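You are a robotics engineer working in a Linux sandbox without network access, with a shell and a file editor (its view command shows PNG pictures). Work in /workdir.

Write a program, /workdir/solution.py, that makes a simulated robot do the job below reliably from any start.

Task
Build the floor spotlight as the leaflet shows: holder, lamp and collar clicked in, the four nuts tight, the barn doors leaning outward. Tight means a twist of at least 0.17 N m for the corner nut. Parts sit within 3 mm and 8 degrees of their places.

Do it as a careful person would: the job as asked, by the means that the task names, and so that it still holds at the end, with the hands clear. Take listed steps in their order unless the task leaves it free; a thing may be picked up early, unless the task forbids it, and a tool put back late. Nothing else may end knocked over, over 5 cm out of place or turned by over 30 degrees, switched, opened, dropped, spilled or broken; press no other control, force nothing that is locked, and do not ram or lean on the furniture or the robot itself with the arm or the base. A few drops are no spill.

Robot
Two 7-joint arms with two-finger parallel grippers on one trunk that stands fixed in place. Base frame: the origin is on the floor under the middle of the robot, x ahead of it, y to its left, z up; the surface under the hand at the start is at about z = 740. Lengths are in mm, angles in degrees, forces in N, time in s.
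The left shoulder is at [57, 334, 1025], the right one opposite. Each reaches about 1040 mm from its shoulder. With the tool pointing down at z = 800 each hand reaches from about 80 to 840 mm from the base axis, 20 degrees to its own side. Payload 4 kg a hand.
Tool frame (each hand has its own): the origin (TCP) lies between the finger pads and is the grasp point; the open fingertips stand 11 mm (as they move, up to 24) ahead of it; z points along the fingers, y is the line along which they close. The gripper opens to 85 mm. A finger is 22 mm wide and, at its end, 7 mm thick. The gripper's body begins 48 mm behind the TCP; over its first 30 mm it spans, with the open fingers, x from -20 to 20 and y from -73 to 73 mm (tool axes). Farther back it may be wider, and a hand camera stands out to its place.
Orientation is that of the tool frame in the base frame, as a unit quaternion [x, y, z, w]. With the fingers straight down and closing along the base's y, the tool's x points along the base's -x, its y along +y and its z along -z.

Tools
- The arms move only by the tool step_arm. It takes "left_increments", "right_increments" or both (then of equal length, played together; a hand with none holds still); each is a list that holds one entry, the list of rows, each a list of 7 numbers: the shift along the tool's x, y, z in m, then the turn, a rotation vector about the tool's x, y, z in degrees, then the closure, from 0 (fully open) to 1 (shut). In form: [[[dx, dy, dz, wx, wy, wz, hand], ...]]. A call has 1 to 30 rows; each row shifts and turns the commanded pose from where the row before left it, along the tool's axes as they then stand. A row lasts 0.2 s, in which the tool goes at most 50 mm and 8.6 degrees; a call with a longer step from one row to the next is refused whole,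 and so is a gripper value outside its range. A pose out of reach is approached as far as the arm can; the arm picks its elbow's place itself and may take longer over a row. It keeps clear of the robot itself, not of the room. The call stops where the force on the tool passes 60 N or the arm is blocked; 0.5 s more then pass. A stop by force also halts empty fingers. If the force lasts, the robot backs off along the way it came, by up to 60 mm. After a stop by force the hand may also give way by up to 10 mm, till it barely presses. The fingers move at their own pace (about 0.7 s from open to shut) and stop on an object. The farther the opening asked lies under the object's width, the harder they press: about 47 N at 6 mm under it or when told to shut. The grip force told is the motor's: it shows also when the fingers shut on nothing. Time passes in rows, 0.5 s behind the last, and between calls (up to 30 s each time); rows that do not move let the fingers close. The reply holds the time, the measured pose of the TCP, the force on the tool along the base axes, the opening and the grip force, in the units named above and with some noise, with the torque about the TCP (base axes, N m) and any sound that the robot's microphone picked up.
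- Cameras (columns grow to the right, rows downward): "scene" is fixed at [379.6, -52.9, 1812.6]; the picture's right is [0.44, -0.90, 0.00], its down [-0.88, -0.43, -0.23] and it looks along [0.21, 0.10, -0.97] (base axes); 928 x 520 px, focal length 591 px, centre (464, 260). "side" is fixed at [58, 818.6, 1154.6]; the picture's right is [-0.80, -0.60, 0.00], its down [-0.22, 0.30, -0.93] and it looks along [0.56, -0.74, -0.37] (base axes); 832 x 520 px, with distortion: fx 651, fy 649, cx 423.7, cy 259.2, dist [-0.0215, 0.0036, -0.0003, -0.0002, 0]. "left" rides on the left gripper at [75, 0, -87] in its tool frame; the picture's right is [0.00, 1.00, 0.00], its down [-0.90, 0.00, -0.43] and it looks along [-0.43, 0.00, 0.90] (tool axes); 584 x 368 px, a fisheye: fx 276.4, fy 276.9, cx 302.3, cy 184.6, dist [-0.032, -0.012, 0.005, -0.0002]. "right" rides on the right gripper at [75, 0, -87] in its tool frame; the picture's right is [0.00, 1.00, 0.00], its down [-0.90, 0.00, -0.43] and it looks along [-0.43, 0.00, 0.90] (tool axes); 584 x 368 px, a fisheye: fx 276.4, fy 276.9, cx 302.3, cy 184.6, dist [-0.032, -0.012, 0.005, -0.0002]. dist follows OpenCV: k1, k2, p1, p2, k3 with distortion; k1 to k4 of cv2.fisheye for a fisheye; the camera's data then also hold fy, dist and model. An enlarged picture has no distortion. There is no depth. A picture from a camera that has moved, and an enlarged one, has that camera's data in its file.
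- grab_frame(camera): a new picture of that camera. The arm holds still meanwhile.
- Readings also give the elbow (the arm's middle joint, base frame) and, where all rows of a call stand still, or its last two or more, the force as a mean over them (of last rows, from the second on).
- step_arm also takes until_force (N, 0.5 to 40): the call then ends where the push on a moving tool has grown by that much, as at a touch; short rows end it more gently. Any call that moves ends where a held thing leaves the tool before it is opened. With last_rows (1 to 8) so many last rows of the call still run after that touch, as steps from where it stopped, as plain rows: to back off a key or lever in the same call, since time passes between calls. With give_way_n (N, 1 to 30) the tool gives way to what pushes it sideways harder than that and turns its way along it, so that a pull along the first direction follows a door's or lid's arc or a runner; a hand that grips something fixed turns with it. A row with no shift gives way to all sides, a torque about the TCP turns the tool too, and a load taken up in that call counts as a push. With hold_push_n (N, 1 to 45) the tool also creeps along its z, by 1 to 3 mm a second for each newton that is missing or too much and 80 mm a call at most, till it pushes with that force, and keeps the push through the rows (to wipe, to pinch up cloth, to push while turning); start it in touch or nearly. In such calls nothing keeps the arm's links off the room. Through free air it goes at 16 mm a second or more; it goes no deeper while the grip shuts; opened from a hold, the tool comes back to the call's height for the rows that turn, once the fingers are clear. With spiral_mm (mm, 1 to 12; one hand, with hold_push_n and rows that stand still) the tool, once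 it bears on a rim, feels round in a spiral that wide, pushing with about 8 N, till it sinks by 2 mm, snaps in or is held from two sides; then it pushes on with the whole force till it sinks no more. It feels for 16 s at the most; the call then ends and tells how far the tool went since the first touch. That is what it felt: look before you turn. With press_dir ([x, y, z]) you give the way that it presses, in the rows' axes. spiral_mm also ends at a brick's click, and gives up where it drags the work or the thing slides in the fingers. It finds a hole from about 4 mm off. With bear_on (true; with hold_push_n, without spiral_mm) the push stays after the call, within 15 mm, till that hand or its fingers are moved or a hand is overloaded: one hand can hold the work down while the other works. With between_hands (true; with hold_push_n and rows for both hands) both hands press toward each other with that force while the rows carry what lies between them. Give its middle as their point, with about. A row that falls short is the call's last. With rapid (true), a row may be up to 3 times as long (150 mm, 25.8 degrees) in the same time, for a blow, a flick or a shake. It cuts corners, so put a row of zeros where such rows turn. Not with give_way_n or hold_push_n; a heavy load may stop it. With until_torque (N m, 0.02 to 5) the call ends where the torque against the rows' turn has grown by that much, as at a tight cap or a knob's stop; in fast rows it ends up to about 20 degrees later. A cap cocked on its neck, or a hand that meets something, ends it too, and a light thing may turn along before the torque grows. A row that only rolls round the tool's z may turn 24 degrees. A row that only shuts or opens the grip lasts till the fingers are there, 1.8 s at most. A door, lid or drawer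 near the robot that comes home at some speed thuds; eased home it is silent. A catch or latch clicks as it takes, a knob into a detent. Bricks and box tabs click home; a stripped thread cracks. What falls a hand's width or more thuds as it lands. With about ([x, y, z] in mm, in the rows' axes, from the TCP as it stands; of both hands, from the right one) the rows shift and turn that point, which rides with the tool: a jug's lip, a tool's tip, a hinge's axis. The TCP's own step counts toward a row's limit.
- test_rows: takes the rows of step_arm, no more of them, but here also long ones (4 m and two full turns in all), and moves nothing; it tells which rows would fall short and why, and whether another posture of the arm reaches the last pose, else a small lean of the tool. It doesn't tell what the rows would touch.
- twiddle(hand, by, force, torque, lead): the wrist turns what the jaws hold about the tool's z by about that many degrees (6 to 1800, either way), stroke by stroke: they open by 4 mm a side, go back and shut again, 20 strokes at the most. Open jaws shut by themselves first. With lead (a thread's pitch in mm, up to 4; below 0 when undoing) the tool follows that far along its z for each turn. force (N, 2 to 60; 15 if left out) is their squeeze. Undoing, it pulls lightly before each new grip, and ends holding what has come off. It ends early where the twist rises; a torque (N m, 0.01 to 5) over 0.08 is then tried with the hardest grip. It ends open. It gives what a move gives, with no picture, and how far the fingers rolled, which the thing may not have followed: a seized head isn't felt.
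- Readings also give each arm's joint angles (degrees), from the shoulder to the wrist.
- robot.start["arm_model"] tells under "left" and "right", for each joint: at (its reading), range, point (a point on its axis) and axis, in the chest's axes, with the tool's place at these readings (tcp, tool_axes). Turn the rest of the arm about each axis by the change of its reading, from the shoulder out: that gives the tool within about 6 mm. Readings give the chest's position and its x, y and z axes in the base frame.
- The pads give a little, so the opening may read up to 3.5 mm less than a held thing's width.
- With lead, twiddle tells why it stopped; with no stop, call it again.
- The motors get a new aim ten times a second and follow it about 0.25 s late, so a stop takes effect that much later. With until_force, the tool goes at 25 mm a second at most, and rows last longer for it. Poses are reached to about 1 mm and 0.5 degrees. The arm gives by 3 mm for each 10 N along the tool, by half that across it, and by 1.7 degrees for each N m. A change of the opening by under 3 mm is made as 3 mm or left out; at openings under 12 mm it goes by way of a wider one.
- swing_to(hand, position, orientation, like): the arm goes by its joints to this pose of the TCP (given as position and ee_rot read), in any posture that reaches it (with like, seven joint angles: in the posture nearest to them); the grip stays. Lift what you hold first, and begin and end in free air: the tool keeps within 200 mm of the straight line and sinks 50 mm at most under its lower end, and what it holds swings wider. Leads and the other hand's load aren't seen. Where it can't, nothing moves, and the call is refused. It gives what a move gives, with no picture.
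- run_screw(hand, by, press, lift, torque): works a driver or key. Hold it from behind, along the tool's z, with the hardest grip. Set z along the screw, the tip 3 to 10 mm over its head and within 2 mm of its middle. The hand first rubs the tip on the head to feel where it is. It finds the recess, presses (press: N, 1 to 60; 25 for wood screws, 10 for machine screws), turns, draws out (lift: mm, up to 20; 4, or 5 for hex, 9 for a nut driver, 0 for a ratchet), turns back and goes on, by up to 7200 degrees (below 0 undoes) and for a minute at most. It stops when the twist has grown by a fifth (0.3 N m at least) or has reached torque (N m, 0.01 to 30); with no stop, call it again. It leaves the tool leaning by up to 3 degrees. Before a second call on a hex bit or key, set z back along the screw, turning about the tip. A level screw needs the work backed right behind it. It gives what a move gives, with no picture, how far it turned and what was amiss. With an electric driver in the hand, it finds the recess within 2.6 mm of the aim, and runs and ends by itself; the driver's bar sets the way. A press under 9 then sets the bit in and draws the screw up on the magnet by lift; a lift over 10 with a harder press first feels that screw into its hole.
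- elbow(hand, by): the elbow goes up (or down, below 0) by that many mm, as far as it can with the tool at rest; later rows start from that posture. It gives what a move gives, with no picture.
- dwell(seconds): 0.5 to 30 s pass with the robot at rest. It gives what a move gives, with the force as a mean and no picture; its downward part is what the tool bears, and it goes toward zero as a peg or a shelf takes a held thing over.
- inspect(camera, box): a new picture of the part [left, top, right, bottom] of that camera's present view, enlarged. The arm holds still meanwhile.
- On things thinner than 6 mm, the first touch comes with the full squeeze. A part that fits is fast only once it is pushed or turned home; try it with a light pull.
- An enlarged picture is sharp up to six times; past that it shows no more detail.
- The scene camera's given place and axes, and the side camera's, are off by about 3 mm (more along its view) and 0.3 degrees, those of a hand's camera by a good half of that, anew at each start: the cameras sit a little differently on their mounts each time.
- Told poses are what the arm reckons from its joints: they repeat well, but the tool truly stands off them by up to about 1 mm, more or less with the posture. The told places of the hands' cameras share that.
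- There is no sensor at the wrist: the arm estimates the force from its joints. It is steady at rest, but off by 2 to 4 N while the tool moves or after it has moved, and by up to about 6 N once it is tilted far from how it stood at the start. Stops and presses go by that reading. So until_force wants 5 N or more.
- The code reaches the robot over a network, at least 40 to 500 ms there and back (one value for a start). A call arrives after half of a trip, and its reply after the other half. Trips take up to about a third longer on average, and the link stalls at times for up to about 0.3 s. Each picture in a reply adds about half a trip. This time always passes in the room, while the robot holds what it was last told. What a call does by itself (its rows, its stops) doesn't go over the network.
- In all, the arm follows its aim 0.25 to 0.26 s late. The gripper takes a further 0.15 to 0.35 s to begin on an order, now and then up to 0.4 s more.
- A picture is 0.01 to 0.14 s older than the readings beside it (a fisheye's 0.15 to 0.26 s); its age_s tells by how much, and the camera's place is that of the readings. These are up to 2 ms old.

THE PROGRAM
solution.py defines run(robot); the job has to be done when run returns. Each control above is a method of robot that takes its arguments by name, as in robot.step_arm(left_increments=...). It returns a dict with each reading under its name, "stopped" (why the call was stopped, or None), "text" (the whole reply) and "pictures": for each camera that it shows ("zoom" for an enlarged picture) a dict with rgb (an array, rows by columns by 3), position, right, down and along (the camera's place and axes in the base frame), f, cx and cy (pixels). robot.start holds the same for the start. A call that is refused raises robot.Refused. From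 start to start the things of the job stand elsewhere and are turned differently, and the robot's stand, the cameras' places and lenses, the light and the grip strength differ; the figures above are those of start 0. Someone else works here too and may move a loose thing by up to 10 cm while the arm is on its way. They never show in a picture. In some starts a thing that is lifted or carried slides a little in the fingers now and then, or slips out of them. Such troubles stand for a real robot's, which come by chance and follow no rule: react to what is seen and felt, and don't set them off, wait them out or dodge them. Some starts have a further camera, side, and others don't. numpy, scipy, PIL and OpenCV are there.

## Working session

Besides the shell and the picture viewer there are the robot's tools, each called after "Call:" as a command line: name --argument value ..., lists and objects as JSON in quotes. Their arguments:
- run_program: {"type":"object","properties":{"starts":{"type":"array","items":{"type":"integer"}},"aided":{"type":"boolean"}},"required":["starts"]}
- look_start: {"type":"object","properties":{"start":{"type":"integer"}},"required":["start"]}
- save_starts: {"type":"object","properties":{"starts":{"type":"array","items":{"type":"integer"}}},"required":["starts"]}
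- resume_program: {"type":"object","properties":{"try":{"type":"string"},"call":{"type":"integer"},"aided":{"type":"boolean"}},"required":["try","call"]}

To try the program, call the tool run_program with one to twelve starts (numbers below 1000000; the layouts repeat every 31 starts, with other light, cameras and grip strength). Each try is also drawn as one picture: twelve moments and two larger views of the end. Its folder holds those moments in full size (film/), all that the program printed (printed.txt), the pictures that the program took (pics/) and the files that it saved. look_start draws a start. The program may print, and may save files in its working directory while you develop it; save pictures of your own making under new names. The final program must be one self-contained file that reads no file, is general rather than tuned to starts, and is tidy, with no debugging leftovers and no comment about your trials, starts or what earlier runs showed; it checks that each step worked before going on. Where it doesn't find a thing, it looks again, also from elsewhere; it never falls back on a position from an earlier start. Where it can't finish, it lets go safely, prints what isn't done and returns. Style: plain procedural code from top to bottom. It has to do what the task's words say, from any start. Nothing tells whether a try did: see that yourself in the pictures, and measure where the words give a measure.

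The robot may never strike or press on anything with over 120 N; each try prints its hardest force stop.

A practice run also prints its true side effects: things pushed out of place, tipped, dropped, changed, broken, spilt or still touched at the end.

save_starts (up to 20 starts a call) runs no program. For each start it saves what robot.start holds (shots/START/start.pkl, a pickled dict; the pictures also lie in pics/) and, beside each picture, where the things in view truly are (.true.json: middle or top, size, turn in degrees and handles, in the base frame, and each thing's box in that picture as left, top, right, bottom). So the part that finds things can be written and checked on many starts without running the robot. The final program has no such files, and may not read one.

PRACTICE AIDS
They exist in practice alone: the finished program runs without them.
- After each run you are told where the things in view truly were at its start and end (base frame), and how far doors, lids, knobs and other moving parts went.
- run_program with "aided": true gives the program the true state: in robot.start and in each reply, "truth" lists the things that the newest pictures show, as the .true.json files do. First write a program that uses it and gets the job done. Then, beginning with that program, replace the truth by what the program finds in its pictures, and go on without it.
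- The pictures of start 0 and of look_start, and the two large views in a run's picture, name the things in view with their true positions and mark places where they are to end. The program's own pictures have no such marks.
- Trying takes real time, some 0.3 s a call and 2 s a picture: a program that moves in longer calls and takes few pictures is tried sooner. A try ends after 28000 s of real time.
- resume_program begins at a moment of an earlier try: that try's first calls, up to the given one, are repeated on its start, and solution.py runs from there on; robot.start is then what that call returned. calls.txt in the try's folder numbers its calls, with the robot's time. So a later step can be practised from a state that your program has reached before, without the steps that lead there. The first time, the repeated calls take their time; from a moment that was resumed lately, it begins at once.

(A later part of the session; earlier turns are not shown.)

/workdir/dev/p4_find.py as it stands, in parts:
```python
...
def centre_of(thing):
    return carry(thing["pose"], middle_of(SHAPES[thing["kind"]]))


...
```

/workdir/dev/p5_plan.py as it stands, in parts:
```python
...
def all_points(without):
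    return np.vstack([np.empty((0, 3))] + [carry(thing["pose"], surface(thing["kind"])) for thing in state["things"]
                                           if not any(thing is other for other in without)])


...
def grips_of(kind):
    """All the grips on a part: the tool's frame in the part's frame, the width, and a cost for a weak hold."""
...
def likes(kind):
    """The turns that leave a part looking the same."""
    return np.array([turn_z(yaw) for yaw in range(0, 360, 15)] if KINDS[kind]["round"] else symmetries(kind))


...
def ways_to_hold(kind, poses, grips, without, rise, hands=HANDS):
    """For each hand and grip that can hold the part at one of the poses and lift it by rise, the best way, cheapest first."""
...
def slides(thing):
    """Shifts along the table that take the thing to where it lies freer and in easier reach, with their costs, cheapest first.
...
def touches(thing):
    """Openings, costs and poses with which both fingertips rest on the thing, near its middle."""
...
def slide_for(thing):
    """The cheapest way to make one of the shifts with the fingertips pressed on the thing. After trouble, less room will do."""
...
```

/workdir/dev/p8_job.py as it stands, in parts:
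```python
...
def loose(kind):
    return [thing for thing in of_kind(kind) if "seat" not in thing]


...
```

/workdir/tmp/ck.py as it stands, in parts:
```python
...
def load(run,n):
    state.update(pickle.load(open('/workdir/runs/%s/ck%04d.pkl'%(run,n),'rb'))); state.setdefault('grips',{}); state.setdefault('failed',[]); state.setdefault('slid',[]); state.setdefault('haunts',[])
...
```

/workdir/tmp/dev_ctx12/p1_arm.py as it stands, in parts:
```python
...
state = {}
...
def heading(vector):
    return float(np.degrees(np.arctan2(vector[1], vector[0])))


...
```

View /workdir/tmp/m.png

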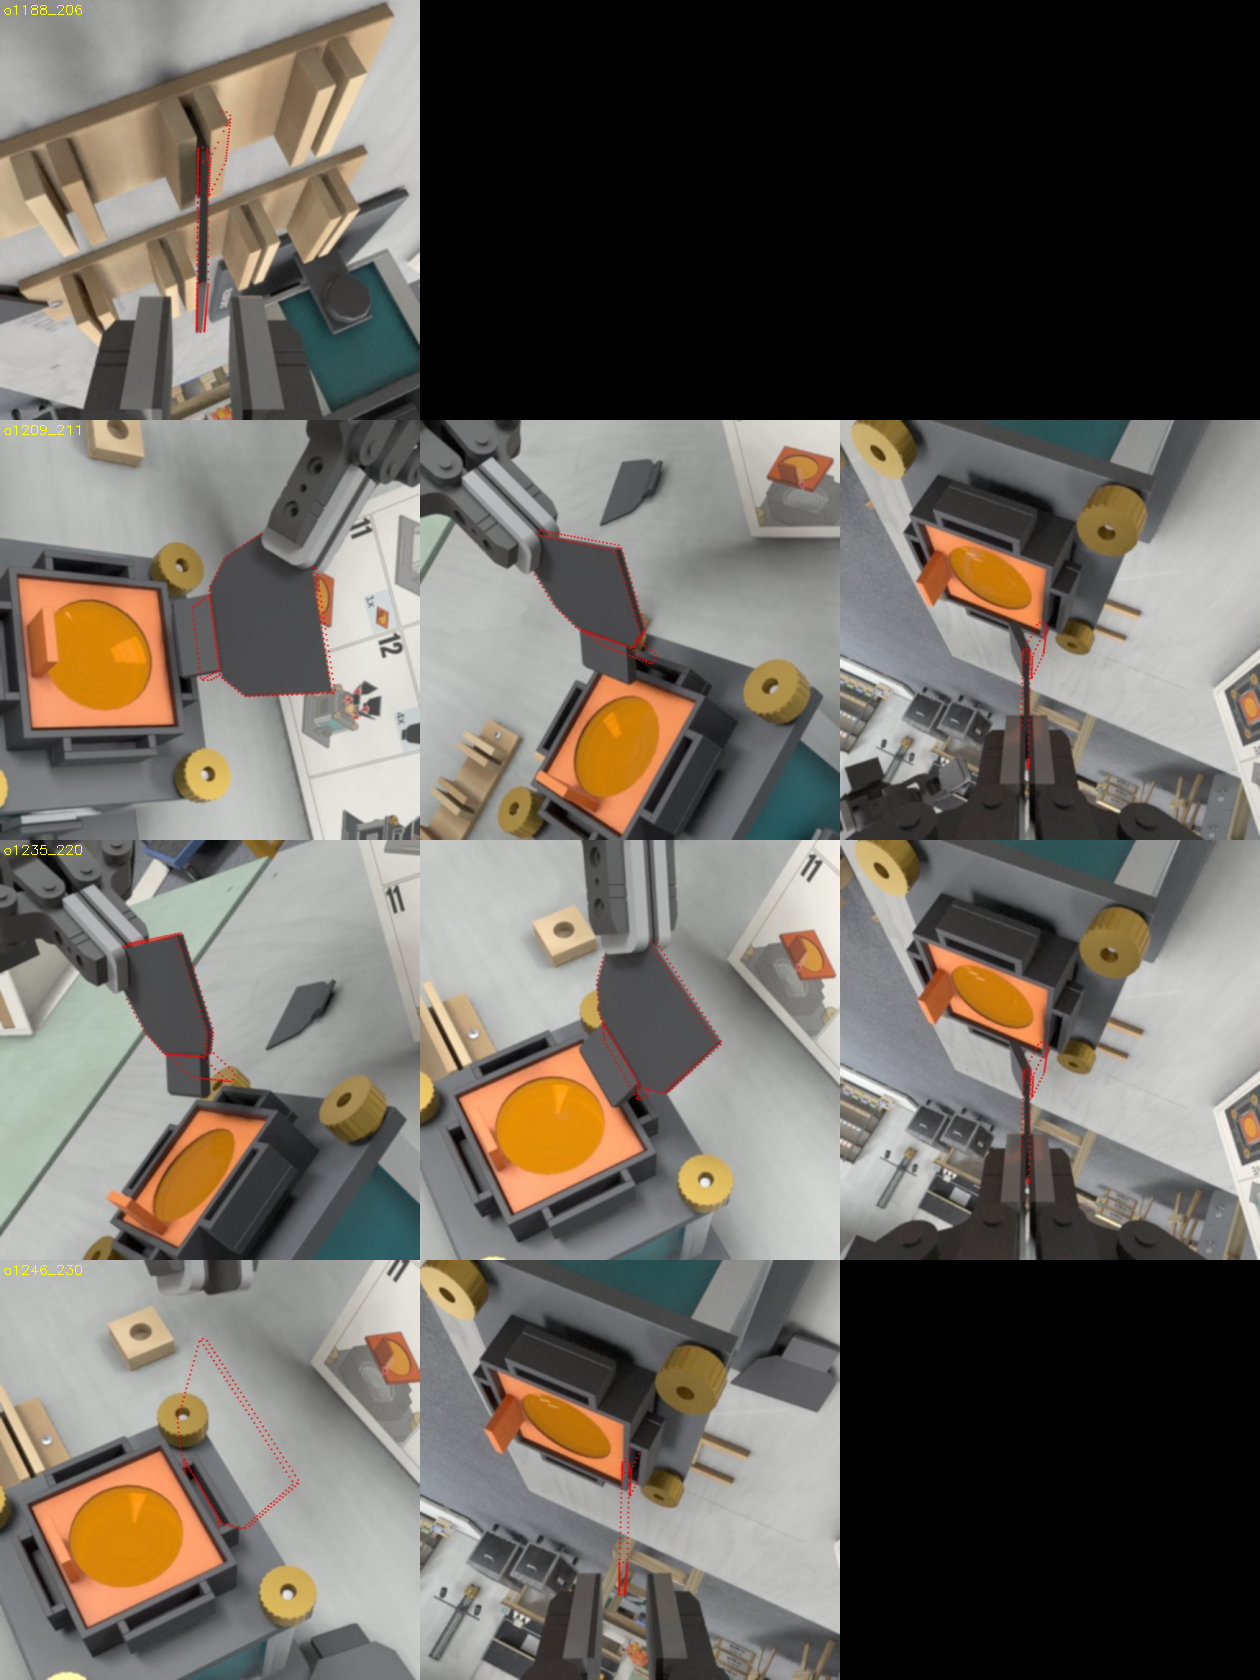

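```bash
cd /workdir && cat dev/p5_plan.py
```

```text
# ---------------------------------------------------------------- the hand and the room it needs

def tip_of(width):
    """How far the fingertips stand ahead of the TCP."""
    return float(np.interp(width, (0, 12, 25, 40, 60, 85), (24.1, 24.4, 24.1, 22.8, 19.3, 11.3)))


def opening_for(width):
    return float(np.clip(width + 8, 13, 85))


def hand_boxes(narrow, wide):
    """Low and high corners of boxes that hold the +y half of the hand at any opening from narrow to wide."""
    tip, near, far = tip_of(narrow), narrow / 2, wide / 2
    return np.float32([((-11, near, tip - 37.5), (11, far + 7.5, tip)),
                       ((-8, near + 3, tip - 40), (8, far + 13.5, tip - 7)),
                       ((-15, near - 4, tip - 58), (15, far + 32, tip - 35)),
                       ((-22, -20, -105), (22, max(65, far + 33), tip - 49)),
                       ((-42, -20, -150), (42, 42, -76)),
                       ((30, -20, -120), (106, 20, -74)),
                       ((-61, -20, -110), (-37, 24, -64)),
                       ((-55, -20, -360), (55, 55, -128)),
                       ((0, -20, -205), (92, 42, -128))])


def hand_points(boxes, counts):
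    """A lattice of points in each box of both halves of the hand."""
    points = np.vstack([np.stack(np.meshgrid(*np.linspace(low, high, counts).T), -1).reshape(-1, 3) for low, high in boxes])
    return np.vstack([points, points * (1, -1, 1)])


def room(pose, boxes, points):
    """The gap (mm, 25 at most) between the points and the hand at the pose, or on its way there along its z."""
    local = (points - np.float32(pose[:3, 3])) @ np.float32(pose[:3, :3])
    x, y, z = local[(local[:, 2] < boxes[:, 1, 2].max() + 25) & (local[:, 2] > -380) & (np.abs(local[:, 1]) < 100)].T
    low, high, y = boxes[:, 0, :, None], boxes[:, 1, :, None], np.abs(y)
    outside = np.maximum(np.maximum(low[:, 0] - x, x - high[:, 0]), np.maximum(low[:, 1] - y, y - high[:, 1]))
    return float(np.maximum(outside, z - high[:, 2]).min(initial=25))


def surface(kind):
    return np.vstack([SHAPES[kind]["points"], SHAPES[kind]["skin"]])


def all_points(without):
    return np.vstack([np.empty((0, 3))] + [carry(thing["pose"], surface(thing["kind"])) for thing in state["things"]
                                           if not any(thing is other for other in without)])


def obstacles(near, without=()):
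    """Points on the known things: all of those near the point, and a share of those farther off."""
    points = all_points(without)
    distance, share = norm(points - near), np.arange(len(points))
    return np.float32(points[(distance < 60) | (distance < 130) & (share % 3 == 0) | (points[:, 2] > TABLE + 35) & (share % 9 == 0)])


def aboard(thing):
    """Whether the thing is within or above the chassis' cage."""
    return np.abs(carry(inv(state["chassis"]["pose"]), centre_of(thing))[:2]).max() < 56


def arm_room(hand, pose, points):
    """The gap between the points and the forearm."""
    elbow = elbow_for(hand, pose)
    forearm = pose[:3, 3] - WRIST_TO_TCP * pose[:3, 2] - elbow
    part = np.clip((points - elbow) @ forearm / (forearm @ forearm), 0, 1)
    return norm(points - elbow - part[:, None] * forearm).min(initial=200) - 65


# ---------------------------------------------------------------- ways to grip each part

def both_ends(low, high, dips):
    return [((0, 0, high), Y, -Z, dips), ((0, 0, low), Y, Z, dips)]


PANEL_PINCHES = [((x, 0, 79), Y, -Z, (12, 18)) for x in (-24, 0, 24)] \
    + [((side * 42.3, 0, 45), Y, -side * X, (18,)) for side in (-1, 1)] + [((0, 0, 39.5), Z, Y, (0.9,))]

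# A pinch: a point, the line along which the fingers close, the way in, and how far past the point the pads may dip.
PINCHES = {
    "holder": both_ends(0, 24, (9, 14, 20)) + [((0, 0, 12), Y, X, (6, 11))],
    "reflector": both_ends(21.5, 30, (8, 12, 17)) + [((0, 0, 26), Y, X, (10,))],
    "ring": both_ends(3.8, 20, (9, 13, 18)) + [((0, 0, 12), Y, X, (10,))],
    "lens": both_ends(7, 19, (7, 10.5, 16)) + [((0, 0, 13), Y, X, (10,))],
    "nut": both_ends(4, 14, (7.4, 10, 13)) + [((0, 0, 9), Y, X, (6, 10))],
    "lamp": both_ends(0, 38, (12, 17)) + [((0, 0, z), Y, X, (3.5, 5.8)) for z in (-1, 30)]
    + [((0, y, 21.5), Z, X, (4.5,)) for y in (-6, -3, 0, 3, 6)],
    "louvred panel": PANEL_PINCHES,
    "plain panel": PANEL_PINCHES,
    "mount": [((0, 0, 13.7), Y, -Z, (5.1,))],
    "collar": both_ends(8, 24.6, (9, 15)) + [((side * 36, 0, 24.6), Y, -Z, (10,)) for side in (-1, 1)] + [((0, 0, 14), Y, X, (10,))],
    "filter": [((0, -25.5, 24), across, -Z, (10, 15)) for across in (X, Y)]
    + [((0, 4, 2), X, way * Z, (1.3, 5)) for way in (-1, 1)],
    "leaf": [((0, 0.8, -11), X, way * BLADE_NORMAL, (1.8, 2.8, 4.2, 5.6, 9)) for way in (-1, 1)]
    + [((0, 0.8, -15.7), across, Z, (12,)) for across in (X, Y)]
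    + [((x, 9.5, 12.5), CHORD, way * CHORD_NORMAL, (2.2, 4.5, 8)) for x in (-12, 0, 12) for way in (-1, 1)]
    + [(BLADE * along, X, way * BLADE_NORMAL, (2.5, 5, 9)) for along in (8, 15, 22, 29, 40) for way in (-1, 1)]
    + [(BLADE * 44.6 + X * x, BLADE_NORMAL, -BLADE, (14, 22)) for x in (-20, 0, 20)]
    + [(BLADE * 29 + X * side * 31, BLADE_NORMAL, -side * X, (14, 22)) for side in (-1, 1)],
}


def grip_at(kind, tip):
    """The grip that results with the middle of the fingertips at that frame of the part, or None."""
    points = carry(inv(tip), surface(kind))
    inside = np.minimum(11 - np.abs(points[:, 0]), np.minimum(-points[:, 2], points[:, 2] + 37.5))
    points, inside = points[inside > 0], inside[inside > 0]
    if not len(points):
        return None
    low, high = points[:, 1].min(), points[:, 1].max()
    centres, spreads, edgewise = [], [], kind == "leaf" and high - low > 36
    for face in (low, high):
        weights = np.clip(inside / 2.5, 0, 1) * (np.abs(points[:, 1] - face) < 0.45)
        centres.append(np.average(points, 0, weights))
        spreads.append(np.sqrt((weights @ norm(points - centres[-1]) ** 2 / weights.sum() + 0.5) * weights.max()))
        if weights.max() < 0.36 or edgewise and centres[-1][2] > -2.2:
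            return None
    width, skew = high - low, norm((centres[0] - centres[1])[::2])
    frame = tip @ shift(0, (low + high) / 2, -tip_of(width))
    slant = 0.3 if kind == "leaf" and not edgewise else 0.17
    if not 2 < width < 82.5 or skew > 2 + slant * width or room(frame, hand_boxes(width + 1.2, opening_for(width)), surface(kind)) < 0.4:
        return None
    lever = norm(carry(tip, np.mean(centres, 0)) - SHAPES[kind]["skin"].mean(0))
    return {"frame": frame, "width": width, "cost": (2 + lever / 10) / min(spreads) + 8 * skew / (width + 5) + 0.4 * (width > 78) + 3 * edgewise}


def pinch_tips(kind):
    """Groups of like frames for the fingertips: at the part's pinches, and close above the table that a flat part lies on."""
    for point, across, inward, dips in PINCHES[kind]:
        pinch = shift(*point)
        pinch[:3, :3] = np.c_[np.cross(across, inward), across, inward]
        for lean in (0, 8, -8, 17, -17, 30, -30, 45, -45, 60, -60):
            for dip in dips:
                yield [pinch @ shift(aside, 0, dip - 11 * abs(np.sin(np.radians(lean)))) @ turn_y(lean) for aside in (0, 3, -3, 6, -6)]
    for lie in KINDS[kind]["lies"] if kind in ("leaf", "lamp") else ():
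        for yaw in range(0, 180, 10):
            for lean in (0, 20, -20, 35, -35, 48, -48, 58, -58):
                floor = inv(resting(kind, lie)) @ turn_z(yaw) @ shift(z=TABLE + 0.5 + 11 * abs(np.sin(np.radians(lean))))
                yield [floor @ shift(aside) @ DOWN @ turn_y(lean) for aside in range(-54, 55, 2)]


def grips_of(kind):
    """All the grips on a part: the tool's frame in the part's frame, the width, and a cost for a weak hold."""
    if kind not in state["grips"]:
        groups = [[grip for grip in (grip_at(kind, tip) for tip in tips) if grip] for tips in pinch_tips(kind)]
        grips = [min(group, key=lambda grip: round(grip["cost"], 1)) for group in groups if group]
        state["grips"][kind] = grips + [{**grip, "frame": grip["frame"] @ turn_z(180)} for grip in grips]
    return state["grips"][kind]


def vary_grips(kind):
    """Adds grips that lie a little off the known ones, for a part in a tight place."""
    grips = grips_of(kind)
    chance = np.random.default_rng(len(grips))
    tips = [grip["frame"] @ shift(*chance.normal((0, 0, tip_of(grip["width"])), (4, 0, 2))) @ turn(chance.normal(0, (4, 8, 6)))
            for grip in chance.choice(grips, 1500)]
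    grips += [{**grip, "cost": grip["cost"] + 2} for grip in (grip_at(kind, tip) for tip in tips) if grip]


def likes(kind):
    """The turns that leave a part looking the same."""
    return np.array([turn_z(yaw) for yaw in range(0, 360, 15)] if KINDS[kind]["round"] else symmetries(kind))


def boxes_for(grip):
    return hand_boxes(grip["width"], opening_for(grip["width"]))


def over_table(tools, grip):
    """How far the hand stays above the table at each of the poses."""
    boxes, up = boxes_for(grip), tools[..., 2, None, :3] * (1, 0, 1) - np.abs(tools[..., 2, None, :3]) * Y
    return np.minimum(boxes[:, 0] * up, boxes[:, 1] * up).sum(-1).min(-1) + tools[..., 2, 3] - TABLE


def efforts(hand, tools, grip, rise):
    """What it costs the arm to grip at each of the poses and to lift by rise; infinite where it cannot."""
    leans, costs = np.degrees(np.arccos(np.clip(-tools[..., 2, 2], -1, 1))), np.full(tools.shape[:-2], np.inf)
    reach = norm(tools[..., :3, 3] - WRIST_TO_TCP * tools[..., :3, 2] - state["shoulder"][hand])
    fits = (leans < 95) & (reach < UPPER_ARM + FOREARM) & (over_table(tools, grip) > -0.3)
    if fits.any():
        poses = np.array([tools[fits], tools[fits] @ shift(z=-30), shift(z=rise) @ tools[fits]])
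        costs[fits] = strain(hand, poses).max(0) + (leans[fits] / 50) ** 2
    return costs


def failures(frame):
    """How often a grip like this one has been in vain in the present step."""
    return sum(rows_between(frame, other @ like, 4) < 2 for other in state["failed"] for like in (np.eye(4), turn_z(180)))


def ways_to_hold(kind, poses, grips, without, rise, hands=HANDS):
    """For each hand and grip that can hold the part at one of the poses and lift it by rise, the best way, cheapest first."""
    poses, ways = np.array(poses), []
    points = obstacles(carry(poses[0], middle_of(SHAPES[kind])), without)
    tall = points[points[:, 2] > TABLE + 60]
    for index, grip in enumerate(grips):
        tools, gaps = poses @ grip["frame"], {}
        for hand in hands:
            costs, best = efforts(hand, tools, grip, rise) + 2 * failures(grip["frame"]), {"cost": np.inf}
            for at in np.argsort(costs):
                if costs[at] >= best["cost"] - 0.2:
                    break
                if at not in gaps:
                    gaps[at] = 25
                    for height in np.linspace(0, rise, 2 + int(rise // 25)) if tools[at, 2, 2] > -0.9995 else (0,):
                        if gaps[at] > 0.8:
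                            gaps[at] = min(gaps[at], room(shift(z=height) @ tools[at], boxes_for(grip), points))
                if gaps[at] > 0.8 and costs[at] + 3 / gaps[at] < best["cost"] and arm_room(hand, tools[at], tall) > 0:
                    best = {"cost": costs[at] + 3 / gaps[at], "hand": hand, "grip": grip, "index": index, "pose": poses[at], "gap": gaps[at]}
            ways += [best] if best["cost"] < np.inf else []
    return sorted(ways, key=price)


def price(way):
    return way["cost"] + way["grip"]["cost"]


# ---------------------------------------------------------------- getting a part from one grip into another

def other_than(hand):
    return HANDS[hand == "left"]


def hands_apart(first, second):
    """The gap between two hands with these grips on one part."""
    boxes = boxes_for(first), boxes_for(second)
    points = np.float32(np.vstack([hand_points(boxes[0][:3], 5), hand_points(boxes[0][3:], 4)]))
    relative = inv(first["frame"]) @ second["frame"]
    return min(room(relative, boxes[1][:2], points), room(relative, boxes[1][2:], points) - 8)


MEETING_TURNS = np.array([placed(turn(vector), (0, 0, 0)) for vector in Rotation.random(1500, 1).as_rotvec(degrees=True)])


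def meeting_spots():
    """Places in the air between the arms, well within the table's edges and away from the chassis, each with a cost."""
    spots, kept = np.array([(x, y) for x in range(420, 700, 20) for y in range(-300, 301, 20)], float), []
    costs = norm(spots - (470, 0)) / 150 + np.maximum(130 - inland(spots), 0) / 25 \
        + np.maximum(240 - norm(spots - state["chassis"]["pose"][:2, 3]), 0) / 60
    for at in np.argsort(costs):
        if len(kept) < 3 and (norm(spots[kept] - spots[at]) > 90).all():
            kept.append(at)
    return [(np.append(spots[at], height), costs[at] - costs.min() + extra) for at in kept for height, extra in ((900, 0), (990, 0.5))]


def meeting(kind, spots, giver, given, taken):
    """The cost and the pose of a part in the air at which both hands can have it in their grips."""
    taker, best = other_than(giver), (np.inf, None)
    for spot, extra, points in spots:
        if extra >= best[0]:
            continue
        poses = shift(*spot) @ MEETING_TURNS @ shift(*-middle_of(SHAPES[kind]))
        tools = {giver: poses @ given["frame"], taker: poses @ taken["frame"]}
        costs = extra + sum(np.maximum(strain(hand, tools[hand]), strain(hand, tools[hand] @ shift(z=-80)))
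                            + np.where(tools[hand][:, 2, 2] < 0.1, 0.5 * (1 + SIDE[hand] * tools[hand][:, 1, 2]), np.inf) for hand in HANDS)
        costs[tools["right"][:, 1, 2] - tools["left"][:, 1, 2] < 0.8] = np.inf
        for at in np.argsort(costs)[:6]:
            if costs[at] < best[0] and all(room(pose, hand_boxes(0, 85), points) > 20 and arm_room(hand, pose, points) > 20
                                           for hand in HANDS for pose in (tools[hand][at], tools[hand][at] @ shift(z=-80))):
                best = costs[at], poses[at]
    return best


def varied(ways, most):
    """The cheapest ways that differ from each other."""
    kept = []
    for way in ways:
        if len(kept) < most and all(way["hand"] != other["hand"] or rows_between(way["grip"]["frame"], other["grip"]["frame"], 4) > 2.4 for other in kept):
            kept.append(way)
    return kept


def handover(thing, firsts, seconds):
    """The cheapest passing of a part from one of the first ways to hold it to one of the second."""
    kind = thing["kind"]
    pairs = [(price(first) + price(second), first, second, like)
             for first in firsts for second in seconds if first["hand"] != second["hand"] for like in likes(kind)[::2 if KINDS[kind]["round"] else 1]]
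    best, tries, spots = {"cost": np.inf}, 0, [(spot, extra, obstacles(spot, [thing])) for spot, extra in meeting_spots()]
    for cost, first, second, like in sorted(pairs, key=lambda pair: pair[0]):
        taken = {**second["grip"], "frame": like @ second["grip"]["frame"]}
        if cost + 1 >= best["cost"] or tries > 60:
            break
        if angle_between(first["grip"]["frame"][:3, 2], taken["frame"][:3, 2]) > 55 and (gap := hands_apart(first["grip"], taken)) > 3:
            tries += 1
            strained, pose = meeting(kind, spots, first["hand"], first["grip"], taken)
            if cost + strained + 6 / gap < best["cost"]:
                best = {"cost": cost + strained + 6 / gap, "first": first, "taken": taken, "meeting": pose}
    return best


# A place to set a part down on is planned this far above the table; the rest of the way is felt.
SHY = 3.0


def free_spots(kind, without):
    """Places on the table with room for the part and a hand, the roomiest first."""
    spots = [(x, y) for x in range(300, 800, 20) for y in range(-400, 700, 20)]
    spaces = np.minimum(cKDTree(all_points(without)[::4, :2]).query(spots)[0], inland(spots)) - radius_of(SHAPES[kind])
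    return [(spots[at], spaces[at]) for at in np.argsort(-spaces) if spaces[at] > 12]


def relay(thing, firsts, seconds):
    """The cheapest way to set the part down where one of the second ways to hold it can take it up again.
    If need be, it is let go a little above the table, the fingertips being on that."""
    kind, options, best = thing["kind"], [], {"cost": np.inf}
    lies = np.array([[resting(kind, turn_z(yaw) @ lie) @ like for like in likes(kind)]
                     for lie in KINDS[kind]["lies"] for yaw in np.arange(0, KINDS[kind]["yaws"] or 1, 30)])
    spots = free_spots(kind, [thing])[:240:3]
    if not spots or not seconds or "panel" in kind:
        return best
    poses = np.array([shift(*spot) @ lies for spot, _ in spots])
    after = np.min([efforts(way["hand"], poses @ way["grip"]["frame"], way["grip"], 40) + price(way) for way in seconds], 0)
    after = after.min(2, keepdims=True) + np.array([15 / min(space, 70) for _, space in spots])[:, None, None]
    for first in firsts[:6]:
        drops, held = np.clip(-over_table(poses @ first["grip"]["frame"], first["grip"]), SHY, 16), poses.copy()
        held[..., 2, 3] += drops
        costs = efforts(first["hand"], held @ first["grip"]["frame"], first["grip"], 40) + after + (drops > SHY + 0.3) * (3 + drops / 5)
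        options += [(costs[at].min() + price(first), first, held[at][costs[at] < costs[at].min() + 0.7])
                    for at in np.argsort(costs.min((1, 2)))[:8] if costs[at].min() < np.inf]
    for cost, first, places in sorted(options, key=lambda option: option[0]):
        if cost + 0.5 >= best["cost"]:
            break
        for way in ways_to_hold(kind, places, [first["grip"]], [thing], 40, [first["hand"]]):
            gap = next((again["gap"] for second in seconds for again in
                        ways_to_hold(kind, resting(kind, way["pose"]) @ likes(kind), [second["grip"]], [thing], 40, [second["hand"]])), 0)
            if gap and cost + 3 / way["gap"] + 3 / gap < best["cost"]:
                best = {"cost": cost + 3 / way["gap"] + 3 / gap, "first": first, "down": way}
    return best


def route(thing, firsts, lasts):
    """How to get the part from one of the first ways to hold it into one of the last: straight, by way of the table,
    from hand to hand, or by up to three such changes."""
    kind, ends = thing["kind"], {(way["hand"], way["index"]): way for way in lasts}
    routes = [{"cost": price(way) + price(ends[key]), "first": way, "last": ends[key]}
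              for way in firsts if (key := (way["hand"], way["index"])) in ends] + [{"cost": np.inf}]
    firsts, seconds = varied(firsts, 24), varied(lasts, 24)
    for extra, planner in ((3, relay), (5, handover), (8, relay), (10, handover), (20, handover)):
        if firsts and lasts and min(option["cost"] for option in routes) > extra + 3:
            seconds = go_betweens(thing, seconds) if extra in (8, 20) else seconds
            option = planner(thing, firsts, seconds)
            routes.append({**option, "cost": option["cost"] + extra + 2 * thing.get(planner.__name__, 0)})
    return min(routes, key=lambda option: option["cost"])


def go_betweens(thing, lasts):
    """Ways to hold the part from which the other hand can take it in one of the last ways, with some for each way that it may lie."""
    kind = thing["kind"]
    ways = [{"hand": hand, "grip": grip, "cost": 0} for grip in sorted(grips_of(kind), key=lambda grip: grip["cost"])
            for hand in {other_than(way["hand"]) for way in lasts}]
    chosen = varied(ways, 60)
    for lie in KINDS[kind]["lies"]:
        lying = resting(kind, lie)
        chosen += varied([way for way in ways if over_table(lying @ way["grip"]["frame"], way["grip"]) > -0.3], 8)
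    onward = [(way, handover(thing, [way], [last for last in lasts if last["hand"] != way["hand"]][:6])["cost"]) for way in chosen]
    return sorted([{**way, "cost": cost - way["grip"]["cost"]} for way, cost in onward if cost < np.inf], key=price)


# ---------------------------------------------------------------- sliding a part to where it can be gripped

def relief_of(points, corner):
    """A map, one cell to the mm from that corner on, of how high the things with these points stand, their rims left out."""
    relief = np.zeros((700, 700))
    np.maximum.at(relief, tuple(np.int32(points[:, :2] - corner).clip(0, 699).T), points[:, 2])
    return ndimage.grey_erosion(ndimage.grey_dilation(relief, 9), 12)


def slides(thing):
    """Shifts along the table that take the thing to where it lies freer and in easier reach, with their costs, cheapest first.
    After shifts that were in vain, longer ones in other directions are preferred. In the cage, the way leads toward the middle."""
    if aboard(thing) and centre_of(thing)[2] < TABLE + FLOOR + 35:
        inward = (state["chassis"]["pose"][:3, 3] - centre_of(thing)) * (1, 1, 0)
        return [(2 * len(state["slid"]) + 40 / (norm(inward) * part + 1), inward * part) for part in (0.55, 0.35)]
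    body, others, corner = carry(thing["pose"], SHAPES[thing["kind"]]["points"][::4]), all_points([thing]), centre_of(thing)[:2] - 350
    lengths, options, tree, relief = np.arange(4, 260, 4), [], cKDTree(others[:, :2]), relief_of(others, corner)
    for yaw in range(0, 360, 10):
        shifts = lengths[:, None] * turn_z(yaw)[:3, 0]
        places, bodies = centre_of(thing) + shifts, (body + shifts[:, None])[..., :2]
        crowding = 35 - np.minimum(tree.query(bodies, distance_upper_bound=35)[0], 35)
        clashes = (relief[tuple(np.int32(bodies - corner).T)].T > body[:, 2] + 2.5).sum(1)
        awkward = np.min([np.abs(norm((places - state["shoulder"][hand])[:, :2]) - 520) for hand in HANDS], 0)
        costs = np.cumsum(np.minimum(clashes / 8, 1)) + crowding.mean(1) / 4 + crowding.max(1) / 15 + lengths / 80
        costs += np.maximum(awkward - 130, 0) / 30 + np.interp(inland(places), (20, 35, 80), (30, 2, 0))
        costs += 2 * sum(angle_between(shifts[0], earlier) < 25 for earlier in state["slid"])
        costs[:6] = np.inf
        costs += np.maximum(20 * len(state["slid"]) - lengths, 0) / 25
        options.append((costs.min(), shifts[costs.argmin()]))
    return sorted(options, key=lambda option: option[0])


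def touches(thing):
    """Openings, costs and poses with which both fingertips rest on the thing, near its middle."""
    body, middle = carry(thing["pose"], surface(thing["kind"])), carry(thing["pose"], SHAPES[thing["kind"]]["skin"].mean(0))
    leaning = np.array([DOWN @ turn_y(lean) @ shift(9 * np.sign(lean)) for lean in (0, 20, -20, 35, -35, 48, 60)])
    for yaw in range(0, 360, 10 if aboard(thing) else 30):
        for offset in (0, 10, -10):
            spot = shift(*middle[:2]) @ turn_z(yaw) @ shift(offset)
            along, across, heights = carry(inv(spot), body).T
            for width in (0, 12, 46) if aboard(thing) else (12, 30, 46):
                low, high = sorted(heights[(np.abs(along) < 11) & (np.abs(side * across - width / 2 - 3) < 5)].max(initial=0) for side in (-1, 1))
                if high - low < 20 < low:
                    yield width, (high - low + abs(offset)) / 8 + abs(width - 12) / 12, shift(z=high) @ spot @ leaning @ shift(z=-tip_of(width))


def slide_for(thing):
    """The cheapest way to make one of the shifts with the fingertips pressed on the thing. After trouble, less room will do."""
    best, stances, gap = {"cost": np.inf}, list(touches(thing)), max(1.5 - state["troubles"] / 2, -2)
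    for cost, move_by in slides(thing)[:12]:
        stroke = np.array([shift(*offset) for offset in np.linspace(0, move_by, 3 + int(norm(move_by) / 15))])
        points = np.vstack([obstacles(centre_of(thing) + move_by * part, [thing]) for part in (0, 0.6)])
        options = [(cost + extra + effort, hand, width, start) for width, extra, starts in stances for hand in HANDS if cost + extra < best["cost"]
                   for start, effort in zip(starts, efforts(hand, stroke[[0, -1], None] @ shift(z=2) @ starts, {"width": width}, 40).max(0))]
        for total, hand, width, start in sorted(options, key=lambda option: option[0]):
            path = stroke @ start
            path[4:, 2, 3] -= over_table(start, {"width": width}) - 2
            if total < best["cost"] and all(room(pose, hand_boxes(width, width), points) > gap and arm_room(hand, pose, points) > 0 for pose in path):
                grip = {"frame": inv(thing["pose"]) @ start, "width": width}
                best = {"cost": total, "first": {"hand": hand, "pose": thing["pose"], "grip": grip}, "slide": move_by}
    return best
```

```bash
cd /workdir && cat tmp/g9.py tmp/ck.py; ls runs/044_start327/film | tail -4; sed -n 60,159p dev/p3_parts.py
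```

```text
exec(open('/workdir/tmp/ck.py').read())
def describe(way):
    t = way["pose"] @ way["grip"]["frame"] if "pose" in way else np.eye(4)
    return "%s L%.0f w%.0f g%.0f gc%.1f" % (way["hand"][0], angle_between(t[:3, 2], -Z), way["grip"]["width"], way.get("gap", 0), way["grip"].get("cost", 0))
for a in sys.argv[1:]:
    r,n=a.split(':'); step=load(r.replace('/','_start'),int(n)); t0=time.time(); plan,thing=plan_for(step)
    print(a,"%.1f" % plan["cost"], *[key + ":" + describe(plan[key]) for key in ("first", "last", "down") if key in plan], "taken w%.0f" % plan["taken"]["width"] if "taken" in plan else plan.get('slide',''), "%.1fs" % (time.time() - t0))
g=grips_of('leaf'); print(len(g),sum(x['width']>36 for x in g),sorted({round(x['width']) for x in g}))
import glob,sys,pickle,time
for f in sorted(glob.glob('/workdir/dev/p[1-9]_*.py')): exec(open(f).read())
np.set_printoptions(precision=1,suppress=True,linewidth=200)
def load(run,n):
    state.update(pickle.load(open('/workdir/runs/%s/ck%04d.pkl'%(run,n),'rb'))); state.setdefault('grips',{}); state.setdefault('failed',[]); state.setdefault('slid',[]); state.setdefault('haunts',[])
    import re; m=re.findall(r'^STEP (\d+) .* #%d$'%n,open('/workdir/runs/%s/log.txt'%run).read(),re.M)
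    return state['steps'][int(m[-1])] if m else next(s for s in state['steps'] if not s['done'])
08_1913s.png
09_2610s.png
10_2898s.png
11_3376s.png
    + round_about(moved(shift(STUD, STUD), ring_at(3.9, 7.8, 12))),
    "collar": collar_faces(),
    "filter": box(-28.8, 28.8, -28.8, 28.8, 0, 4) + box(-10, 10, -27.5, -23.5, 4, 24) + ring_at(22.6, 4, 32),
    "ring": lathe([(22, 0), (24, 0), (25, 1), (25, 3.8), (28, 3.8), (28, 20), (22, 20), (22, 0)]),
    "reflector": lathe([(12.7, 0), (17, 0), (28, 21.5), (28, 30), (25.4, 30), (25.4, 22.5), (12.7, 2), (12.7, 0)]),
    "lens": lathe([(22, 0), (23, 1), (23, 7), (27, 7), (27, 19), (22.4, 19), (22.4, 17)]),
    "block": box(-17, 17, -17, 17, 0, 14) + ring_at(7.4, 14, 16),
    "rest": round_about(box(26, 34, -49, 49, 0, 8), 2) + box(-26, 26, -5, 5, 0, 5),
    "holder": lathe([(5.5, 8), (5.5, 0), (12, 0), (12, 24), (7.1, 24), (7.1, 13)], 24),
    "nut": lathe([(3.2, 0), (6.5, 0), (6.5, 4), (11.2, 4), (11.2, 14), (3.2, 14), (3.2, 0)], 24),
    "lamp": lathe([(5.5, 0), (6.5, 1), (6.5, 16), (7.5, 16), (7.5, 38), (1.8, 43)], 24),
    "louvred panel": PANEL,
    "plain panel": PANEL,
    "leaf": leaf_faces(),
}

# Ranges of brightness, of red over blue and of red over green, as logarithms measured against the table.
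GLARE = [((0.18, 2), (-0.1, 1), (-0.05, 0.15))]
DARK = [((-3, -0.35), (-0.15, 0.06), (-0.08, 0.06))]
WOOD = [((-1.5, 0.3), (0.3, 1.4), (0.1, 0.4))]
BRASS = [((-1.4, 0.5), (0.25, 3), (0.0, 0.4))] + GLARE
ORANGE = [((-1.5, 0.4), (0.5, 4), (0.38, 1.2))]
AMBER = [((-0.5, 0.1), (0.55, 4), (0.27, 0.4))] + ORANGE
YELLOW = [((-0.5, 0.6), (0.25, 2), (-0.05, 0.14))]
TEAL = [((-2.5, 0.3), (-2, -0.25), (-2, -0.2))]
GLASS = [((-0.1, 0.6), (-0.2, -0.06), (-0.1, 0))] + GLARE
CREAM = [((-0.3, 0.6), (0.1, 0.35), (0, 0.1))] + GLARE
STEEL = [((-0.8, -0.25), (-0.1, 0.02), (-0.05, 0.03))] + GLARE
BARE = [((-0.15, 0.15), (-0.04, 0.04), (-0.04, 0.04))]


def kind_of(colour, fold, count=1, lies=(np.eye(4),), yaws=None, lift=0.0, least=0.4, loose=True):
    """fold: how many like sides the thing has about its z, 0 for a round thing; lies: how it is apt to lie."""
    return {"colour": colour, "fold": fold or 1, "round": not fold, "count": count, "lies": lies, "lift": lift,
            "yaws": yaws or (360 / fold if fold else 0), "least": least, "loose": loose}


KINDS = {
    "leaflet": kind_of(ORANGE, 1, lies=(turn_z(-75),), yaws=150, least=0.14, loose=False),
    "chassis": kind_of(DARK, 2, least=0.27),
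    "studs": kind_of(STEEL, 4, 0, loose=False),
    "stocked rack": kind_of(WOOD, 2, least=0.27, loose=False),
    "leaf rack": kind_of(WOOD, 2, least=0.2, loose=False),
    "panel rack": kind_of(WOOD, 2, least=0.2, loose=False),
    "collar": kind_of(DARK, 4, least=0.5),
    "mount": kind_of(DARK, 4, lift=6),
    "filter": kind_of(AMBER, 1),
    "lens": kind_of(GLASS, 0),
    "ring": kind_of(DARK, 0, least=0.58),
    "reflector": kind_of(STEEL, 0),
    "leaf": kind_of(DARK, 1, 4, (turn_x(90 + LEAN), turn_x(-73)), least=0.7),
    "block": kind_of(WOOD, 4, least=0.5, loose=False),
    "rest": kind_of(WOOD, 2, loose=False),
    "lamp": kind_of(YELLOW, 0, lies=(turn_x(90),), yaws=360, least=0.38),
    "holder": kind_of(CREAM, 0),
    "nut": kind_of(BRASS, 0, 4),
    "louvred panel": kind_of(DARK, 2, 2, (turn_x(90),), 180, least=0.6),
    "plain panel": kind_of(TEAL, 2, 2, (turn_x(90),), 180),
}


# The flat parts, with the way that their faces look.
FLAT = {"louvred panel": Y, "plain panel": Y, "leaf": BLADE_NORMAL}


def painted(kind, shape):
    """Adds the points that bear the thing's telling colour, and the one among them by which it is sought."""
    x, y, z = shape["skin"].T
    paint = shape["skin"][{"chassis": z < 8.1, "lamp": z > 18, "stocked rack": (z < 30) & (np.abs(x) < 36),
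                           "filter": np.hypot(x, y) > 24}.get(kind, z < np.inf)][:110]
    if kind == "leaflet":
        paint = carry(turn_y(28.2), [(-1, side + 8 * np.cos(angle), 46 + 8 * np.sin(angle)) for side in (-148, 158) for angle in range(9)])
    bare = paint if kind in ("leaf", "lamp") else paint[~hidden(Z * 2000, paint, shape)]
    return {**shape, "paint": paint, "anchor": bare[norm(bare - ((78, 62, 8) if kind == "chassis" else bare.mean(0))).argmin()]}


SHAPES = {kind: painted(kind, shape_of(faces)) for kind, faces in FACES.items()}


def step_of(kind, host, seat, entry, yaws=(0,), proud=0.0, push=None, sag=0.0, snug=False):
    """host: the part that guides this one; entry: how far above its seat it first meets the host; proud: how far above
    it the part stays till it is pushed or screwed home; push: the height and the opening of the fingers that click it in;
    sag: how far the part may tilt in its seat; snug: whether its hole has to be felt for in a spiral."""
    return [{"kind": kind, "host": host, "seat": turn_z(yaw) @ seat, "entry": entry, "proud": proud, "push": push, "sag": sag, "snug": snug}
            for yaw in yaws]


# The steps of the leaflet, each with its part's seat on the chassis.
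STEPS = step_of("holder", "chassis", shift(z=FLOOR + 0.4), 7, proud=3.2, push=(24, 0), sag=4, snug=True) \
    + step_of("reflector", "chassis", shift(z=FLOOR), 24) \
    + step_of("lamp", "holder", shift(z=FLOOR + 13.5), 10.5, proud=2.4, push=(43, 0), sag=4) \
    + step_of("ring", "reflector", shift(z=FLOOR + 24.5), 5.5) \
    + step_of("louvred panel", "chassis", shift(0, 45.05, FLOOR), 80.5, (0, 180)) \
    + step_of("plain panel", "chassis", shift(0, 45.05, FLOOR), 80.5, (90, 270)) \
    + step_of("mount", "studs", shift(z=POST_TOP), 18) \
    + step_of("nut", "studs", shift(STUD, STUD, POST_TOP + 7.8), 10.2, (0, 90, 180, 270), proud=6.3) \
    + step_of("lens", "mount", shift(z=POST_TOP + 6.7), 7) \
    + step_of("collar", "mount", shift(z=POST_TOP + 7.8), 6, proud=1, push=(24.6, 74)) \
    + step_of("filter", "collar", shift(z=POST_TOP + 25.7), 7) \
    + step_of("leaf", "collar", shift(0, 34.55, POST_TOP + 33.5), 14.6, (0, 90, 180, 270), sag=7)
```

```bash
cd /workdir && export OMP_NUM_THREADS=1 OPENBLAS_NUM_THREADS=1; cat tmp/st2.py; ls runs/044_start327/pics | tail -12; cat > tmp/a1.py <<'E'
exec(open('/workdir/tmp/ck.py').read())
step=load('044_start327',1579)
th=loose('leaf')[0]
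print(centre_of(th), th['pose'])
for t in state['things']:
    if 'seat' not in t: print(t['kind'], centre_of(t), heading(t['pose'][:3,0]))
firsts = ways_to_hold('leaf', th["pose"] @ likes('leaf'), grips_of('leaf'), [th], 40)
print(len(firsts))
print([(round(c,1),m) for c,m in slides(th)[:12]])
print(len(list(touches(th))))
print(slide_for(th)['cost'])
pts=all_points([th]); 
import matplotlib; 
E
python3 tmp/a1.py
```

```text
# replay a study: st2.py 035/72:406 ...
import sys,os; args=sys.argv[1:]
exec(open('/workdir/tmp/ck.py').read()); import json
sys.path.insert(0,'/workdir/tmp'); import sv
_rating=rating; seen={}
def rating(kind,pose,score,view,paint):
    r=_rating(kind,pose,score,view,paint); seen.setdefault(kind,[]).append((r,score,pose)); return r
_fm=find_missing
def find_missing(p,s,v,t,f,usual,least):
    seen.clear(); _fm(p,s,v,t,f,usual,least)
    for k,l in seen.items():
        l.sort(key=lambda x:-x[0]); print('   ',usual,least,k,*['%.2f/%.2f@%d,%d,%d t%d'%(r,s,*carry(q,middle_of(SHAPES[k])),angle_between(q[:3,2],Z)) for r,s,q in l[:int(os.environ.get('K',2))]])
ims=[]
for a in args:
    r,n=a.split(':'); run=r.replace('/','_start'); n=int(n); step=load(run,n)
    la=state.pop('lost at',None); la=state.get('look at',la); la=[] if la is None else la if isinstance(la,list) else [la]
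    if la: point,half=la[0],150
    else:
        thing=next(t for t in loose(step['kind']) if t.get('unsure')); forget(thing); point=centre_of(thing); sh=SHAPES[thing['kind']]; half=radius_of(sh)+55 if int(r[:3])>38 else 100
        b=carry(thing['pose'],sh['points'])[:,2].min(); point[2]=b if b>TABLE+5 and norm((point-decks()[0])[:2])<110 else TABLE
    if 'LV' in os.environ: point=decks()[int(os.environ['LV'])]
    cs=[c for c in (int(l.split()[0]) for l in open(f'/workdir/runs/{run}/calls.txt') if 'inspect' in l) if c>n][:3]
    hand='left' if 'left' in [l for l in open(f'/workdir/runs/{run}/calls.txt') if l.split()[0]==str(cs[0])][0] else vantage(point+10*Z,max(180,1.8*half))[1]; pictures=[as_picture(sv.pic(run,c),state['correction'][hand]) for c in cs]; views=[]; state['readings'][hand+'_grip_width']=85
    for p in pictures:
        views.append(plan_view([p],point[:2]-half,point[:2]+half,1.0,point[2])); t=p['pose']@inv(state['correction'][hand])@inv(state['lenses'][hand]['mount'])
        views[-1]['image'][silhouette(hand_solid(hand)[0],t,views[-1])]=0
    known=len(state['things']); t0=time.time(); print(a,missing()); read_close_up(pictures,views)
    print('  ->',[(t['kind'],centre_of(t).round(1),round(angle_between(t['pose'][:3,2],Z))) for t in state['things'][known:]],'%.0fs'%(time.time()-t0))
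    for p in pictures:
        im=np.ascontiguousarray((np.clip(p['image'][...,::-1]/255,0,1)**.7*255).astype(np.uint8))
        for t in state['things'][known:]:
            sh=SHAPES[t['kind']]
            for u in project(p,carry(t['pose'],sh['points'][visible_edges(sh,t['pose'],p)])): cv2.circle(im,(int(u[0]),int(u[1])),1,(0,0,255),-1)
        ims.append(cv2.resize(im,(380,380)))
        if os.environ.get("ONE"): break
ims+= [ims[0]*0]*(-len(ims)%4 if len(ims)>2 else 0)
cv2.imwrite('/workdir/tmp/m.png',np.vstack([np.hstack(ims[i:i+4]) for i in range(0,len(ims),4)]))
937_zoom.json
937_zoom.png
939_zoom.json
939_zoom.png
943_zoom.json
943_zoom.png
951_zoom.json
951_zoom.png
961_zoom.json
961_zoom.png
963_zoom.json
963_zoom.png
[730.6 132.2 744.8] [[ -1.   -0.1   0.2 729.6]
 [ -0.1  -0.3  -0.9 147.2]
 [  0.2  -0.9   0.3 749.3]
 [  0.    0.    0.    1. ]]
leaflet [907.7 178.8 880.2] 19.303922019479824
panel rack [512.2 312.5 755. ] 103.16121122797371
leaf rack [454.5 422.5 750.2] 103.13621559193834
block [667.1 394.1 747. ] 13.562683149846569
rest [717.4 -24.5 744. ] 103.23598471211349
leaf [730.6 132.2 744.8] -173.77688852601005
0
[(np.float64(3.8), array([36. , 42.9,  0. ])), (np.float64(3.8), array([32. , 55.4,  0. ])), (np.float64(3.8), array([27.4, 75.2,  0. ])), (np.float64(3.8), array([41.6, 24. ,  0. ])), (np.float64(3.8), array([36.8, 30.9,  0. ])), (np.float64(3.8), array([47.3, -8.3,  0. ])), (np.float64(3.9), array([44.,  0.,  0.])), (np.float64(3.9), array([ 45.1, -16.4,   0. ])), (np.float64(3.9), array([41.3, 15. ,  0. ])), (np.float64(3.9), array([43.3,  7.6,  0. ])), (np.float64(4.0), array([ 45., -26.,   0.])), (np.float64(4.0), array([ 18.1, 102.4,   0. ]))]
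108
infTraceback (most recent call last):
  File "/workdir/tmp/a1.py", line 13, in <module>
    import matplotlib;
    ^^^^^^^^^^^^^^^^^
ModuleNotFoundError: No module named 'matplotlib'
```

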